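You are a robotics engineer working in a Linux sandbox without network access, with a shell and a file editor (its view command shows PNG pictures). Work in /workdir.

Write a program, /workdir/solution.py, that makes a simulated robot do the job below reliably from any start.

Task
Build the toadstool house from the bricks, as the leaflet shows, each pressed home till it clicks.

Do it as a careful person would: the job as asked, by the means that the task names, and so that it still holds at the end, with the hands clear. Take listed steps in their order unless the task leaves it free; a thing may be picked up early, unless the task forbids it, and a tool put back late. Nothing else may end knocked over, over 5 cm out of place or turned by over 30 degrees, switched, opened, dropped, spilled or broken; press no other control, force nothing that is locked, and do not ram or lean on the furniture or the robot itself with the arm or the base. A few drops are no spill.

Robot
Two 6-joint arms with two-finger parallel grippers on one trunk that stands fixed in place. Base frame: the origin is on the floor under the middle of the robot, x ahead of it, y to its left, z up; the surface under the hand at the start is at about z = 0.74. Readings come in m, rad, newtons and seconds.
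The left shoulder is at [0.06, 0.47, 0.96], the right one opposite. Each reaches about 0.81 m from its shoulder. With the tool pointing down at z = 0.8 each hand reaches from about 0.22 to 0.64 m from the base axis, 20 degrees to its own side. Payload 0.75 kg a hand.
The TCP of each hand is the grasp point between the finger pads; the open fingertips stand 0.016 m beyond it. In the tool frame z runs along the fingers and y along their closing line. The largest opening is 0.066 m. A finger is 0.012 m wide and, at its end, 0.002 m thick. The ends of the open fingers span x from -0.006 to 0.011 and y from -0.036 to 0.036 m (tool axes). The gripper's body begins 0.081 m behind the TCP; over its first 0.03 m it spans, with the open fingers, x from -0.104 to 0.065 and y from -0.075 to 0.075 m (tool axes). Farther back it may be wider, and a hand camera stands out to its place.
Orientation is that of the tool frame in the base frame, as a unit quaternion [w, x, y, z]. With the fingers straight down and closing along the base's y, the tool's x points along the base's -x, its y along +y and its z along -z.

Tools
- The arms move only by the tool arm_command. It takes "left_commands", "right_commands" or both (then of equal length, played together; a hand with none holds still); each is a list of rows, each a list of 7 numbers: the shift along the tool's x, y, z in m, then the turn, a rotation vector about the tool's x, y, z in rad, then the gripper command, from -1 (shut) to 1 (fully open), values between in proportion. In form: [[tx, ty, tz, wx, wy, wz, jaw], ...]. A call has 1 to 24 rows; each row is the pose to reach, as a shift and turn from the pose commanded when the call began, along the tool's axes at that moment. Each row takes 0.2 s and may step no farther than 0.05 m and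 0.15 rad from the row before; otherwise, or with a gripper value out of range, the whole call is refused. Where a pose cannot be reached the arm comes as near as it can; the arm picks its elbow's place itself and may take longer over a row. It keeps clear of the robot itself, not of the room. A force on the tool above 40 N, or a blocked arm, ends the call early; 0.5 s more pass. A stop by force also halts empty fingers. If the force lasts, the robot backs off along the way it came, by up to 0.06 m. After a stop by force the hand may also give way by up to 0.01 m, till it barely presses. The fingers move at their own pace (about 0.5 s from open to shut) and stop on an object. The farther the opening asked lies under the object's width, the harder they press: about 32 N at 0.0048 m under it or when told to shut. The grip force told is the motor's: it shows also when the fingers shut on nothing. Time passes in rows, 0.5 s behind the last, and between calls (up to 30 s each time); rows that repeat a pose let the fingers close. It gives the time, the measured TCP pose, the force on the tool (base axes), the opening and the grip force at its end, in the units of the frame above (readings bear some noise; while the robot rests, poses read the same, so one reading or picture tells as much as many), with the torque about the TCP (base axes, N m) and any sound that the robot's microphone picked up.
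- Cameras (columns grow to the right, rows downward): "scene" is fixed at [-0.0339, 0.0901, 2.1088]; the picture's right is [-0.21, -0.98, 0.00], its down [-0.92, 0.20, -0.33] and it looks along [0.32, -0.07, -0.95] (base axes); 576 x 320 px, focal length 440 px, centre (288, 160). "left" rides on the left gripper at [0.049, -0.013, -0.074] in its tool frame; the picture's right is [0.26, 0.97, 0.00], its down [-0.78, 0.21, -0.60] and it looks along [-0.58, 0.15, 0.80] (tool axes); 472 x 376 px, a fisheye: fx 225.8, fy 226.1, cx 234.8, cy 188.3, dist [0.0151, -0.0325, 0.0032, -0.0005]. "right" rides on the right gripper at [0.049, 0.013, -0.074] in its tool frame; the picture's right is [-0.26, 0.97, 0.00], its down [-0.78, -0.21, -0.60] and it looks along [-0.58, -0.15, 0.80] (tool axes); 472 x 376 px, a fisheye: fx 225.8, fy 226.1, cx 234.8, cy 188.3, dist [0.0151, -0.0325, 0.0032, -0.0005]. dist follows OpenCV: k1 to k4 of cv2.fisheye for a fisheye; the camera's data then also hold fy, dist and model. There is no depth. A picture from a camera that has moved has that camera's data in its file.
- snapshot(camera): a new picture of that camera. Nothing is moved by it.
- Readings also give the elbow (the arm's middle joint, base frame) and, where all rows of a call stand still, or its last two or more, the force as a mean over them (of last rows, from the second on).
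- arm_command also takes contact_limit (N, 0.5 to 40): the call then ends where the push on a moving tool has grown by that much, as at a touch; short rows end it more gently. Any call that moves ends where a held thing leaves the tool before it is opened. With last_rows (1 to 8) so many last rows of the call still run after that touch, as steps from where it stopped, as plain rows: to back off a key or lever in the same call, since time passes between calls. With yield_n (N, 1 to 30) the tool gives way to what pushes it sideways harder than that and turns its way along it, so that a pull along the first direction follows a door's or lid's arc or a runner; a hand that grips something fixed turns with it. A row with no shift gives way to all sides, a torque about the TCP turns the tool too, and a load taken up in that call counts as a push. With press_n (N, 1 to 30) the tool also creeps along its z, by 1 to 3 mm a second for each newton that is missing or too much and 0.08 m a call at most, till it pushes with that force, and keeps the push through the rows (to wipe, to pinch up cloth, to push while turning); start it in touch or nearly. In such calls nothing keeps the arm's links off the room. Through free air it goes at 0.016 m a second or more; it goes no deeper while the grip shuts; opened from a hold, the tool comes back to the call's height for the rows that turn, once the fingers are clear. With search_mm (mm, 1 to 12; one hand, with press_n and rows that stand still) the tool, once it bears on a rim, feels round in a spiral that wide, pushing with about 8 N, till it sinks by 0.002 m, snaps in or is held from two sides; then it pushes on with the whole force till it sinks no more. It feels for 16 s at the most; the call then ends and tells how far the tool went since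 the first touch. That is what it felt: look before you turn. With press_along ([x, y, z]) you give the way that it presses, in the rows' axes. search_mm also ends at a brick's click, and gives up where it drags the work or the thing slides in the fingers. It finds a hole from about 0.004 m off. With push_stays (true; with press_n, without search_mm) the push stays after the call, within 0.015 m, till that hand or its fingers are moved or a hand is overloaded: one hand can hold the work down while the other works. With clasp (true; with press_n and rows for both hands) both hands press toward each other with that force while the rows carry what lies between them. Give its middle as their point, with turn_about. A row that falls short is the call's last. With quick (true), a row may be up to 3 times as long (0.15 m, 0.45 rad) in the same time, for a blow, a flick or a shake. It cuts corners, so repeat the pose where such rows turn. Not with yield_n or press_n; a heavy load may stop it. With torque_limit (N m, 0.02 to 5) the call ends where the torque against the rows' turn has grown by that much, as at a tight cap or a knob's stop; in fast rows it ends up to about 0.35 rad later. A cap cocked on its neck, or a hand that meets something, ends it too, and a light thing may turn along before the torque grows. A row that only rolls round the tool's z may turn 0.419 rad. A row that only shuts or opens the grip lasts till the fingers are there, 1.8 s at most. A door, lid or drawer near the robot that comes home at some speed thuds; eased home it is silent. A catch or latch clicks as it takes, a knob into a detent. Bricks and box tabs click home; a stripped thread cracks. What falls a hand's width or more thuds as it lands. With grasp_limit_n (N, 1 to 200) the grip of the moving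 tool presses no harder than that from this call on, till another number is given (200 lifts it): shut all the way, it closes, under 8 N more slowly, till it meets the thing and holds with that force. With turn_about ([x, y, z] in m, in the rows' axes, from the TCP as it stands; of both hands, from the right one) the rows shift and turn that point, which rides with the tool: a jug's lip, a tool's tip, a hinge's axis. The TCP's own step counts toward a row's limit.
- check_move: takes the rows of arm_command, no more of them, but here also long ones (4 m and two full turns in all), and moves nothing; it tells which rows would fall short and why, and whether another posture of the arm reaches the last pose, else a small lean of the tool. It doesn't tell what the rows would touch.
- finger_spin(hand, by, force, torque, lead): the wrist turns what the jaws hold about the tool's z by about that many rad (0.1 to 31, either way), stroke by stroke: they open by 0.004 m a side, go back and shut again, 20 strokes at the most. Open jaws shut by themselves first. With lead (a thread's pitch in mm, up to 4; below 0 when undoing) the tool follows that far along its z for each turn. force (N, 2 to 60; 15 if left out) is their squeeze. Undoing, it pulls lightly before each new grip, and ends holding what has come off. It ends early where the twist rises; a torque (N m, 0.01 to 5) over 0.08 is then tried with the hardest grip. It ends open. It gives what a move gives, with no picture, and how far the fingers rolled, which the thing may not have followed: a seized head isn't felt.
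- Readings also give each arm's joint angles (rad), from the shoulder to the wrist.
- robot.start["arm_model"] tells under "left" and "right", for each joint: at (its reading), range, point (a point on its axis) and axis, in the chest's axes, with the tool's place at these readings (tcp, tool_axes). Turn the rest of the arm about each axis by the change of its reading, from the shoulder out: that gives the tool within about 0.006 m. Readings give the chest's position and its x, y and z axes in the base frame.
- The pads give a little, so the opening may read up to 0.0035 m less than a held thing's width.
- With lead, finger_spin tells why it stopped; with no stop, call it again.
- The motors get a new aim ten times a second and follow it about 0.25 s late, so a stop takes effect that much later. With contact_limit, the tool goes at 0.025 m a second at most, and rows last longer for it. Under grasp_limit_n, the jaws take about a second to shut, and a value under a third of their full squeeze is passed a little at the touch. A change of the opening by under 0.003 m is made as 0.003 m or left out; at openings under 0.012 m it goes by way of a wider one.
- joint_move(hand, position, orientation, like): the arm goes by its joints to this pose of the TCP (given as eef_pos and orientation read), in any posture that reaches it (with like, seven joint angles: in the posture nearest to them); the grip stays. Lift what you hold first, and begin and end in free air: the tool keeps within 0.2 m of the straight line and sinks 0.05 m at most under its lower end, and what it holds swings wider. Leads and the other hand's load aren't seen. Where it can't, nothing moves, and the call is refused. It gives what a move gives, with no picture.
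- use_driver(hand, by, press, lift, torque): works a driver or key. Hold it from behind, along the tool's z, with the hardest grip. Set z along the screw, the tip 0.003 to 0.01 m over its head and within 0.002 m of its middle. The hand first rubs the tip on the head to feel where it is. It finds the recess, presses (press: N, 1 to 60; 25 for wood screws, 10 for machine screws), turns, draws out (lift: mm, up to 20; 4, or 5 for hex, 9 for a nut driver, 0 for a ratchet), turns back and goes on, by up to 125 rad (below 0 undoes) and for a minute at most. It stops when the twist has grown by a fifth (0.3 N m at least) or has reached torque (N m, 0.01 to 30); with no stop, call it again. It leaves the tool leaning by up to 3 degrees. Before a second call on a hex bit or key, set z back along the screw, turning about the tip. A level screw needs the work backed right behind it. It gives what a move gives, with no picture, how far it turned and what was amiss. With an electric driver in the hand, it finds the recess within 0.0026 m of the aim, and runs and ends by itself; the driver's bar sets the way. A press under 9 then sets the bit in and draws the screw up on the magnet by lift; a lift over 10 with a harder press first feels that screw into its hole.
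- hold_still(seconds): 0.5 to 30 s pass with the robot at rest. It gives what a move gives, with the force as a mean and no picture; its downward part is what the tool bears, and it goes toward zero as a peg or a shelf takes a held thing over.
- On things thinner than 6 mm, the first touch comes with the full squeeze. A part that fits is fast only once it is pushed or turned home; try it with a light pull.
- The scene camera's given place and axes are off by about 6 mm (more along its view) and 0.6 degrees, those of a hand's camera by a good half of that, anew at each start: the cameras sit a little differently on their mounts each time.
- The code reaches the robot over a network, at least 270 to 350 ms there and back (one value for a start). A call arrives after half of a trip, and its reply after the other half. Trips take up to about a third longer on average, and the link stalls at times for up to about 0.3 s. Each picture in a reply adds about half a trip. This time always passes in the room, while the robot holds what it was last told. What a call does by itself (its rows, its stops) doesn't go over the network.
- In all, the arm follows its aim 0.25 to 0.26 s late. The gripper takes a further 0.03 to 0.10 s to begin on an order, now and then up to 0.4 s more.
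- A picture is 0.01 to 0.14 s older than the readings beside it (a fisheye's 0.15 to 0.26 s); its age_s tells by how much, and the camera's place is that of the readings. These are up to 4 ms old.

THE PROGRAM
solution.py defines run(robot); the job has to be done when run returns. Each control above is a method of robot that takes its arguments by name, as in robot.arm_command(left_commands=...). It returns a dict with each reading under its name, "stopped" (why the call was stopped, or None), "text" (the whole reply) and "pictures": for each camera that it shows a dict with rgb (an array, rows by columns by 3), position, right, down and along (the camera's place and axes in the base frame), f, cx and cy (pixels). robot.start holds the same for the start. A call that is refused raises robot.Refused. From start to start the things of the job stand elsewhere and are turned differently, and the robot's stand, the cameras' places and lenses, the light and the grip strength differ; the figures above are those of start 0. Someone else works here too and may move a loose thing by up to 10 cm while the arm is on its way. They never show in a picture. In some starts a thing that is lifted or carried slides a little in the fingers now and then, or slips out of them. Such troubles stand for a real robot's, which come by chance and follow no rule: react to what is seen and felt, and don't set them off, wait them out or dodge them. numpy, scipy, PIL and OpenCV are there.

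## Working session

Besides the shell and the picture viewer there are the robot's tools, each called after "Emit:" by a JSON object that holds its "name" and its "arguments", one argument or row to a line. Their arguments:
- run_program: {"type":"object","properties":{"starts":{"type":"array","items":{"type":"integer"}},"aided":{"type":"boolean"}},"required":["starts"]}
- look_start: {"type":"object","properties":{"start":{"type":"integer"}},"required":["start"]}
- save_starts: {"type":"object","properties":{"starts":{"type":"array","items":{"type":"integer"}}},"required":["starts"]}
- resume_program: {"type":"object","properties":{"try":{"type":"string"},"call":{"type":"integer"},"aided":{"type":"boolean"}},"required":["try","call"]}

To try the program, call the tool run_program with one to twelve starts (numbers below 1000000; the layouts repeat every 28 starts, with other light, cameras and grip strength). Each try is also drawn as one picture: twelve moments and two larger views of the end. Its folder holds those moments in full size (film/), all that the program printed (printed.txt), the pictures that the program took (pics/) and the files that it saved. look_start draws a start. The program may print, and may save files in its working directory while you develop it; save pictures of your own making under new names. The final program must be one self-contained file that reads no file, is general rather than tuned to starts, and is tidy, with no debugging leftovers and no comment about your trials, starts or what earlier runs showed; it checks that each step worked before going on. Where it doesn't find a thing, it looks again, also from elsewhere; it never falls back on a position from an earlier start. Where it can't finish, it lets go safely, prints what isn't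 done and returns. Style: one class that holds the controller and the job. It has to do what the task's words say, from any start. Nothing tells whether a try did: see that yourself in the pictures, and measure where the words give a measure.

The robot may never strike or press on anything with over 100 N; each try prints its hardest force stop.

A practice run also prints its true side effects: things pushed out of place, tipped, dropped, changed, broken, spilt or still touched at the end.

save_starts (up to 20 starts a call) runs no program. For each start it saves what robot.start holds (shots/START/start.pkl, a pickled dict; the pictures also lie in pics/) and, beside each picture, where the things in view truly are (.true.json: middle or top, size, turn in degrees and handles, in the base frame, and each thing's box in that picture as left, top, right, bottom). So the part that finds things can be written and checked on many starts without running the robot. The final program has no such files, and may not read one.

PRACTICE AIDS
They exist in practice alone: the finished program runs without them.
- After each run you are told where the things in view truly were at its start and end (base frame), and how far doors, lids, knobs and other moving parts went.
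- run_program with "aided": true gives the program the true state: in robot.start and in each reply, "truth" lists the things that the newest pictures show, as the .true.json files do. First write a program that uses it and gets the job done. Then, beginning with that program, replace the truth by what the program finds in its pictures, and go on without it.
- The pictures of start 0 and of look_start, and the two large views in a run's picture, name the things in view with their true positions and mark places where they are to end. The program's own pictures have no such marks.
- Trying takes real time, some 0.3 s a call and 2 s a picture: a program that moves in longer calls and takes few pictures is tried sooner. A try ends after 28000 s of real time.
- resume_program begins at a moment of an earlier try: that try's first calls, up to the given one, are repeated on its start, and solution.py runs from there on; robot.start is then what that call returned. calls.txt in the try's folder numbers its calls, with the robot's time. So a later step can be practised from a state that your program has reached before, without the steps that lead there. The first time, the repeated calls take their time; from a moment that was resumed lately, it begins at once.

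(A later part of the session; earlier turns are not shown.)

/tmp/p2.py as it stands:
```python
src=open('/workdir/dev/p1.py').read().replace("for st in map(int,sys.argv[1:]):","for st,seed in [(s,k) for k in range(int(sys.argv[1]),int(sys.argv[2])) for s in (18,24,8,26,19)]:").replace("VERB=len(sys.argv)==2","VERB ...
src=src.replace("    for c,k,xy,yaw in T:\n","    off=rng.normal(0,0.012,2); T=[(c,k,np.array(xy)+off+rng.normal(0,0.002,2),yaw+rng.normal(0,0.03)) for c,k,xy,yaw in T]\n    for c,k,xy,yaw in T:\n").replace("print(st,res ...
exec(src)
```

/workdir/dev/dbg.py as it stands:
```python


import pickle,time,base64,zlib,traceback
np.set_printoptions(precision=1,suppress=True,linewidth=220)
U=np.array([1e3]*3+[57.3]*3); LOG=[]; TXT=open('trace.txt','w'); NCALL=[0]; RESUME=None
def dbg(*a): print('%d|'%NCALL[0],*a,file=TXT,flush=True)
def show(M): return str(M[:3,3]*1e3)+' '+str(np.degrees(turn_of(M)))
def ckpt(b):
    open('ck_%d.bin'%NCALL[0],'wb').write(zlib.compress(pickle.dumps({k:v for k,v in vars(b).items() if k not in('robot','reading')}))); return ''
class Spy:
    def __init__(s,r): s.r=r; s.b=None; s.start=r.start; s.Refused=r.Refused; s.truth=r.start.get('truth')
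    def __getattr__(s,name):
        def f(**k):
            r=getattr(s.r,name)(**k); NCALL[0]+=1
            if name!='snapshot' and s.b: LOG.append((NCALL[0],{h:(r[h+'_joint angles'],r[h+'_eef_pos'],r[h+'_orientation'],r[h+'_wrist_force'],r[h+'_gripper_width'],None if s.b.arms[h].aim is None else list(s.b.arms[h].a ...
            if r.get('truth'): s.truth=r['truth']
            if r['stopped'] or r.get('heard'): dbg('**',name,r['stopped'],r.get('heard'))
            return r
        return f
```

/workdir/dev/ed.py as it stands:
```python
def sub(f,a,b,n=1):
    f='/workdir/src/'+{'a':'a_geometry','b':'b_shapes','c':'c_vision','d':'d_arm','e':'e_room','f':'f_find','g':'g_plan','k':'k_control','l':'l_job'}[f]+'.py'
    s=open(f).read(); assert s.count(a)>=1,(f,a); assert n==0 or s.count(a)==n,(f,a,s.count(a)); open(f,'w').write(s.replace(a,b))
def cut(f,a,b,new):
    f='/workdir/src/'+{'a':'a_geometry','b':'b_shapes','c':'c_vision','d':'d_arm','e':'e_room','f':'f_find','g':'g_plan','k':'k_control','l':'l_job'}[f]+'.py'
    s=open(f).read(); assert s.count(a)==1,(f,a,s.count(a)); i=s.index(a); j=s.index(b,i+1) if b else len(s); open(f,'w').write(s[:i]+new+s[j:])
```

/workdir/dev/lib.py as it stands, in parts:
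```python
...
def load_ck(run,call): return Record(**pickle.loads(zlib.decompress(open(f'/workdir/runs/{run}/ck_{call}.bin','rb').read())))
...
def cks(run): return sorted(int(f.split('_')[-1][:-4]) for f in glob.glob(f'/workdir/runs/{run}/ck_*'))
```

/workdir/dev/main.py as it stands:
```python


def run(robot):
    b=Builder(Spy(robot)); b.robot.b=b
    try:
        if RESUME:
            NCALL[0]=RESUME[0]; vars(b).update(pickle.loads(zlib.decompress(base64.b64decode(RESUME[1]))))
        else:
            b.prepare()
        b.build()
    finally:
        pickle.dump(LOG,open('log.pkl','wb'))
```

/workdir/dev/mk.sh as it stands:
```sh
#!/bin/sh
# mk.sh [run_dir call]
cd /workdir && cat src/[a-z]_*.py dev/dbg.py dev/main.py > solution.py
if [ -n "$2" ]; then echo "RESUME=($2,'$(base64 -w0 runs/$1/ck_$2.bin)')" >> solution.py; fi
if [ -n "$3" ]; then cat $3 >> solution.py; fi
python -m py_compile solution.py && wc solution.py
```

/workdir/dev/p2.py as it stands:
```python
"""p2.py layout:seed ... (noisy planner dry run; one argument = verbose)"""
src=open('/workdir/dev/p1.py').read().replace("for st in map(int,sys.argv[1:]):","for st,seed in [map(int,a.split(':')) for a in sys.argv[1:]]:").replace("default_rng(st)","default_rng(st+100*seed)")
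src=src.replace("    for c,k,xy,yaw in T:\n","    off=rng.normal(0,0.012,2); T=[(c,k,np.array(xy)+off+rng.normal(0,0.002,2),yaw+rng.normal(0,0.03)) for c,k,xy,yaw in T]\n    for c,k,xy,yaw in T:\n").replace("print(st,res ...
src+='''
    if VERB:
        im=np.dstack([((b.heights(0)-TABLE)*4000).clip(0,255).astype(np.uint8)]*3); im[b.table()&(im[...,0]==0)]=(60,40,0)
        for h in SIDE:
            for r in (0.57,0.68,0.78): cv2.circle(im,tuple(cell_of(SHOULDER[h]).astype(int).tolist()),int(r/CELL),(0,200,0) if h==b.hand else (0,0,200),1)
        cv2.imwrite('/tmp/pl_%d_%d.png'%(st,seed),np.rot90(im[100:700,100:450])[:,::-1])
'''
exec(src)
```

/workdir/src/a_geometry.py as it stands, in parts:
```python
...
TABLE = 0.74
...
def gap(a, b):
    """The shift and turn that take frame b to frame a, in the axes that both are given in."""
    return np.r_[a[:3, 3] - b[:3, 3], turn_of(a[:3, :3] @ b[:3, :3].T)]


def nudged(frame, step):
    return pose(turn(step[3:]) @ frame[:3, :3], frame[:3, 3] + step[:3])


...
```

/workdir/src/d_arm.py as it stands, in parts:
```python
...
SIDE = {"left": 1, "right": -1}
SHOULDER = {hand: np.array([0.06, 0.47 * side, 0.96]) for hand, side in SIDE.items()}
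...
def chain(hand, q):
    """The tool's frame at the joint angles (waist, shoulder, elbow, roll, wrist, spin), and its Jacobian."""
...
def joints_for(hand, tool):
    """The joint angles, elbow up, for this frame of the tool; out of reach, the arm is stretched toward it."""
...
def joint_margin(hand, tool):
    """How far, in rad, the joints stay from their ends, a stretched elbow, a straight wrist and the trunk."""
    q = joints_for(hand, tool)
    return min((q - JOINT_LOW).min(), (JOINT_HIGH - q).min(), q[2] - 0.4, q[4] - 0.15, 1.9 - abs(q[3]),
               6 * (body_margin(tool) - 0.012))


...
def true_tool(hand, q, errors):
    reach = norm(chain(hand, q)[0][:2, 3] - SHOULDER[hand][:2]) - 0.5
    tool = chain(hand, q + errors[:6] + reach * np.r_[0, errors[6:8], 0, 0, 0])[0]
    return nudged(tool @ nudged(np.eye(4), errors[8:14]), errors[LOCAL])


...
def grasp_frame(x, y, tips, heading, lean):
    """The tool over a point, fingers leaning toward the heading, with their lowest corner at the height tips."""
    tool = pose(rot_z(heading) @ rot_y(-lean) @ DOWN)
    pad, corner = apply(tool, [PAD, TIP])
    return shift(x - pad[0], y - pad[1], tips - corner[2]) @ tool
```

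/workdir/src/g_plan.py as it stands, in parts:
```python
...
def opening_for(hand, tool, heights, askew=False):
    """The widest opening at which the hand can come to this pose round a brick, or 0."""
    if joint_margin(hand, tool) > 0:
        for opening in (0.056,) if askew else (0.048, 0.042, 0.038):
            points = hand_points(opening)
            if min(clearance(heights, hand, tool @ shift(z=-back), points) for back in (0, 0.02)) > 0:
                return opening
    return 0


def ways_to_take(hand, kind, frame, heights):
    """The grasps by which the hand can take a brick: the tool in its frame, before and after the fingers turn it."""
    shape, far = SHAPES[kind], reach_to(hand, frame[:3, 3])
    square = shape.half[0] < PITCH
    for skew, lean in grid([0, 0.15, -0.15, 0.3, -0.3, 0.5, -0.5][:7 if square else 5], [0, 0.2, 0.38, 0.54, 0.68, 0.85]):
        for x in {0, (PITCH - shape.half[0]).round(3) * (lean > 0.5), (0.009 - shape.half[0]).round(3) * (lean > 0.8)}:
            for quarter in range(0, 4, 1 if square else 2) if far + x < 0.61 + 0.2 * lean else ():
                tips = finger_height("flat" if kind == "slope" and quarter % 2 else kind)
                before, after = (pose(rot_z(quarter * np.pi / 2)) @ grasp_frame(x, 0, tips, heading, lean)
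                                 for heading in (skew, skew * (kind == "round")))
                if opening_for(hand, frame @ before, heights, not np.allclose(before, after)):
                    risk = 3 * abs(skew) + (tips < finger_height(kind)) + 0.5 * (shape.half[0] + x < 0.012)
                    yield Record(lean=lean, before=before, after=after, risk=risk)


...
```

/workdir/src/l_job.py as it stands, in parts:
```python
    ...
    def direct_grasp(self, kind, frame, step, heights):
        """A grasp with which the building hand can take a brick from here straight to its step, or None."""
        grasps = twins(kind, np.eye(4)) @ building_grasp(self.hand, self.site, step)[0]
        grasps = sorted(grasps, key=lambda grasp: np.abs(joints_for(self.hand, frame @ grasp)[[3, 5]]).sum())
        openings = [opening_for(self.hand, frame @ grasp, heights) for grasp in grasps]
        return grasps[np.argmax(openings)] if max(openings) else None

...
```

View /tmp/m.png

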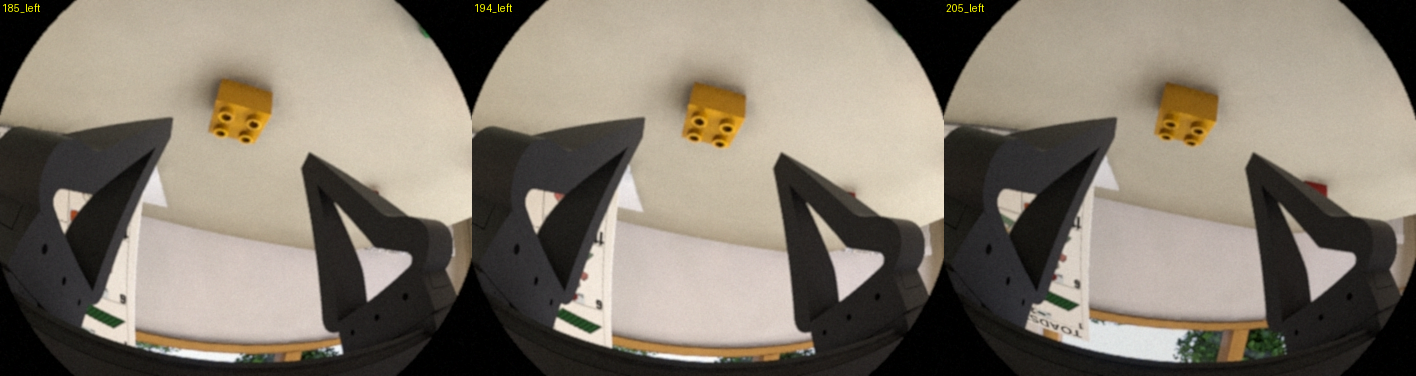

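```bash
cd /workdir; export OMP_NUM_THREADS=1 OPENBLAS_NUM_THREADS=1; cat > /tmp/t.py <<'EOF'
exec(open('dev/lib.py').read())
np.set_printoptions(precision=3)
O=[]
for run in sorted(glob.glob('runs/03[3-6]_*')):
    run=run.split('/')[1]; b=load_ck(run,cks(run)[-1])
    for h in SIDE:
        e=b.state[b.arms[h].slots]; row=[]
        for r,lean in((0.57,0),(0.68,0.54),(0.73,0.85)):
            hd=-0.4*SIDE[h]; p=SHOULDER[h][:2]+r*np.array([np.cos(hd),np.sin(hd)]); T=grasp_frame(*p,TABLE+0.0075,hd,lean); plain=T
            for _ in range(3):
                q=joints_for(h,plain); plain=nudged(T,gap(chain(h,q)[0],true_tool(h,q,e)))
            row.append((joints_for(h,plain)-joints_for(h,T))[1])
        O.append(row)
        if run=='036_start108': print(h,np.array(row))
print(np.percentile(O,[0,5,25,50,75,95,100],axis=0))
for lean in (0,0.2,0.38,0.54,0.68,0.85):
    print(lean,[max(r for r in np.arange(0.5,0.8,0.002) if joint_margin('left',grasp_frame(0.06+r,0.47,TABLE+0.0075,0,lean))>m).round(3) for m in (0,0.03,0.06)])
EOF
python /tmp/t.py
```

```text
left [0.006 0.009 0.01 ]
right [0.011 0.007 0.005]
[[-0.021 -0.015 -0.012]
 [-0.011 -0.009 -0.009]
 [-0.006 -0.003 -0.004]
 [-0.001  0.     0.002]
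 [ 0.003  0.005  0.005]
 [ 0.012  0.012  0.011]
 [ 0.019  0.016  0.015]]
0 [np.float64(0.596), np.float64(0.594), np.float64(0.59)]
0.2 [np.float64(0.638), np.float64(0.634), np.float64(0.63)]
0.38 [np.float64(0.672), np.float64(0.668), np.float64(0.666)]
0.54 [np.float64(0.7), np.float64(0.696), np.float64(0.692)]
0.68 [np.float64(0.72), np.float64(0.716), np.float64(0.71)]
0.85 [np.float64(0.738), np.float64(0.732), np.float64(0.726)]
```

```bash
cd /workdir; export OMP_NUM_THREADS=1 OPENBLAS_NUM_THREADS=1; cat > /tmp/e.py <<'EOF'
exec(open('/workdir/dev/ed.py').read())
sub('g','    if joint_margin(hand, tool) > 0:\n','    if joint_margin(hand, tool) > 0.02:\n')
EOF
python /tmp/e.py; (timeout 570 python dev/p1.py 0 1 2 3 4 5 6 7 8 9 10 11 12 13 14 15 16 17 18 19 20 21 22 23 24 25 26 27 > /tmp/o1.txt 2>&1 &); timeout 570 python dev/p2.py 24:1 24:2 24:3 24:4 24:5 24:7 24:8 24:9 24:10 24:12 18:1 18:2 18:3 18:4; sleep 20; cat /tmp/o1.txt
```

```text
24 1 [-4. -7.] ok left [500. 180.] r 0.53 relay/drag/slide [13, 0, 1] skew 2 0.16 t 16
24 2 [-4. -1.] ok left [500. 180.] r 0.53 relay/drag/slide [11, 0, 1] skew 2 0.16 t 16
24 3 [-18.  33.] ok left [480. 220.] r 0.49 relay/drag/slide [11, 0, 1] skew 2 0.16 t 6
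24 4 [-23.   1.] ok left [500. 180.] r 0.53 relay/drag/slide [11, 0, 1] skew 0 0.14 t 18
24 5 [ 0. 16.] the red slope can't be reached left [500. 200.] r 0.52 relay/drag/slide [10, 0, 1] skew 1 0.16 t 18
24 7 [-11. -11.] ok left [480. 180.] r 0.51 relay/drag/slide [14, 0, 1] skew 3 0.17 t 25
24 8 [-17. -18.] ok left [480. 180.] r 0.51 relay/drag/slide [14, 0, 1] skew 0 0.17 t 20
24 9 [ 2. 14.] the red slope can't be reached left [500. 200.] r 0.52 relay/drag/slide [10, 0, 1] skew 1 0.16 t 17
24 10 [-5. -2.] ok left [500. 180.] r 0.53 relay/drag/slide [11, 0, 1] skew 2 0.16 t 20
24 12 [12.  7.] the red slope can't be reached left [500. 180.] r 0.53 relay/drag/slide [11, 0, 1] skew 1 0.15 t 22
18 1 [-6.  6.] ok right [ 520. -220.] r 0.52 relay/drag/slide [14, 1, 1] skew 0 0.13 t 7
18 2 [ 14. -11.] ok right [ 540. -240.] r 0.53 relay/drag/slide [16, 1, 1] skew 1 0.14 t 15
18 3 [6. 3.] ok right [ 520. -220.] r 0.52 relay/drag/slide [16, 1, 1] skew 1 0.14 t 18
18 4 [-10. -14.] ok right [ 520. -220.] r 0.52 relay/drag/slide [13, 0, 1] skew 2 0.12 t 6
0 ok right [ 420. -120.] r 0.50 relay/drag/slide [11, 0, 1] skew 0 0.14 t 5
1 ok right [420. -80.] r 0.53 relay/drag/slide [10, 0, 1] skew 1 0.04 t 7
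2 ok left [440. 100.] r 0.53 relay/drag/slide [9, 0, 1] skew 1 0.11 t 5
3 ok left [400. 100.] r 0.50 relay/drag/slide [8, 0, 1] skew 0 0.13 t 5
4 ok left [420. 140.] r 0.49 relay/drag/slide [7, 0, 1] skew 0 0.12 t 4
5 ok left [414.  56.] r 0.54 relay/drag/slide [9, 0, 0] skew 0 0.00 t 5
6 ok left [400. 120.] r 0.49 relay/drag/slide [10, 0, 1] skew 0 0.17 t 5
7 ok left [460. 120.] r 0.53 relay/drag/slide [9, 0, 1] skew 1 0.05 t 5
8 ok left [400.  80.] r 0.52 relay/drag/slide [8, 0, 1] skew 0 0.12 t 12
9 ok left [420.  80.] r 0.53 relay/drag/slide [10, 0, 1] skew 0 0.04 t 5
10 ok left [397. 103.] r 0.50 relay/drag/slide [10, 0, 0] skew 0 0.00 t 6
11 ok left [500. 240.] r 0.50 relay/drag/slide [8, 0, 1] skew 0 0.21 t 5
12 ok left [440. 160.] r 0.49 relay/drag/slide [13, 0, 1] skew 0 0.16 t 6
13 ok left [480. 200.] r 0.50 relay/drag/slide [7, 0, 1] skew 0 0.15 t 5
14 ok left [460. 120.] r 0.53 relay/drag/slide [10, 0, 1] skew 0 0.09 t 5
15 ok left [440. 120.] r 0.52 relay/drag/slide [9, 0, 1] skew 0 0.12 t 5
16 ok left [400.  60.] r 0.53 relay/drag/slide [8, 0, 1] skew 0 0.20 t 6
17 ok left [400.  60.] r 0.53 relay/drag/slide [10, 0, 1] skew 0 0.14 t 10
18 ok right [ 520. -220.] r 0.52 relay/drag/slide [16, 1, 1] skew 1 0.14 t 16
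19 ok right [ 420. -120.] r 0.50 relay/drag/slide [12, 0, 1] skew 1 0.07 t 5
20 ok left [396. 280.] r 0.39 relay/drag/slide [11, 0, 0] skew 0 0.00 t 6
21 ok left [580. 360.] r 0.53 relay/drag/slide [9, 0, 1] skew 0 0.25 t 5
22 ok left [420.  80.] r 0.53 relay/drag/slide [10, 0, 1] skew 0 0.11 t 6
23 ok left [440. 140.] r 0.50 relay/drag/slide [5, 0, 1] skew 0 0.21 t 4
24 ok left [500. 200.] r 0.52 relay/drag/slide [12, 0, 1] skew 2 0.17 t 20
25 ok right [ 500. -220.] r 0.51 relay/drag/slide [10, 0, 1] skew 0 0.15 t 5
26 ok left [435.  72.] r 0.55 relay/drag/slide [9, 1, 0] skew 0 0.00 t 5
27 ok left [400.  60.] r 0.53 relay/drag/slide [7, 0, 1] skew 0 0.12 t 9
```

```bash
cd /workdir; export OMP_NUM_THREADS=1 OPENBLAS_NUM_THREADS=1; cat > /tmp/e.py <<'EOF'
exec(open('/workdir/dev/ed.py').read())
sub('g','    if joint_margin(hand, tool) > 0.02:\n','    if joint_margin(hand, tool) > 0:\n')
sub('g','''                    yield Record(lean=lean, before=before, after=after, risk=risk)''','''                    risk += joint_margin(hand, frame @ before) < 0.025
                    yield Record(lean=lean, before=before, after=after, risk=risk)''')
sub('l','''        openings = [opening_for(self.hand, frame @ grasp, heights) for grasp in grasps]
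''','''        openings = [opening_for(self.hand, tool, heights) * (joint_margin(self.hand, tool) > 0.025) for tool in frame @ grasps]
''')
EOF
python /tmp/e.py; grep -h "BRING red slope \[7" runs/0[23]*_start{24,52,80,108}/trace.txt; (timeout 570 python dev/p1.py 0 1 2 3 4 5 6 7 8 9 10 11 12 13 14 15 16 17 18 19 20 21 22 23 24 25 26 27 > /tmp/o1.txt 2>&1 &); timeout 570 python dev/p2.py 24:1 24:5 24:9 24:12 18:1 18:2 18:5 18:6 18:7 18:8 18:9; sleep 50; grep -c " ok " /tmp/o1.txt; grep -v " ok " /tmp/o1.txt
```

```text
24 1 [-4. -7.] ok left [500. 180.] r 0.53 relay/drag/slide [13, 0, 1] skew 2 0.16 t 26
24 5 [ 0. 16.] ok left [500. 200.] r 0.52 relay/drag/slide [15, 0, 1] skew 2 0.16 t 24
24 9 [ 2. 14.] ok left [500. 200.] r 0.52 relay/drag/slide [12, 0, 1] skew 2 0.16 t 25
24 12 [12.  7.] the red slope can't be reached left [500. 180.] r 0.53 relay/drag/slide [11, 0, 1] skew 1 0.15 t 33
18 1 [-6.  6.] ok right [ 520. -220.] r 0.52 relay/drag/slide [14, 1, 1] skew 0 0.13 t 12
18 2 [ 14. -11.] ok right [ 540. -240.] r 0.53 relay/drag/slide [16, 1, 1] skew 1 0.14 t 23
18 5 [-14.   8.] ok right [ 520. -220.] r 0.52 relay/drag/slide [14, 0, 1] skew 1 0.13 t 7
18 6 [-8. 17.] ok right [ 480. -160.] r 0.52 relay/drag/slide [17, 0, 1] skew 2 0.15 t 15
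18 7 [12.  6.] ok right [ 520. -240.] r 0.51 relay/drag/slide [14, 1, 1] skew 1 0.16 t 15
18 8 [5. 3.] ok right [ 520. -240.] r 0.51 relay/drag/slide [14, 1, 1] skew 1 0.16 t 11
18 9 [ 2. -6.] ok right [ 520. -220.] r 0.52 relay/drag/slide [16, 1, 1] skew 1 0.14 t 20
27grep: runs/0[23]*_start24/trace.txt: No such file or directory
```

```bash
cd /workdir; cat /tmp/o1.txt | tail -2; for r in runs/*_start24 runs/*_start52 runs/*_start80 runs/*_start108; do [ -f $r/trace.txt ] && echo $r $(grep -h "BRING red slope \[\(7\| 7\|69\)" $r/trace.txt | head -2); done; dev/mk.sh; cp -r src bak/src_037
```

```text
25 ok right [ 500. -220.] r 0.51 relay/drag/slide [10, 0, 1] skew 0 0.15 t 6
26 ok left [435.  72.] r 0.55 relay/drag/slide [9, 1, 0] skew 0 0.00 t 8
runs/013_start24
runs/015_start24 48| BRING red slope [ 713.7 -129.4] drag
runs/016_start24 56| BRING red slope [ 713.5 -128.8] drag 58| BRING red slope [ 713.5 -128.8] drag
runs/017_start24 430| BRING red slope [ 713. -129.4] right 0.85 2.4 [372. 64.] 3.66
runs/032_start52 483| BRING red slope [ 713. -130.9] right 0.85 2.4 [372. 64.] 3.65
runs/033_start52
runs/035_start52 497| BRING red slope [ 713.2 -128.3] right 0.85 2.4 [480. 52.] 3.79
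runs/035_start80
runs/036_start108 530| BRING red slope [ 713.2 -129.3] right 0.85 2.4 [480. 52.] 3.78
  1918  12525 106486 solution.py
```

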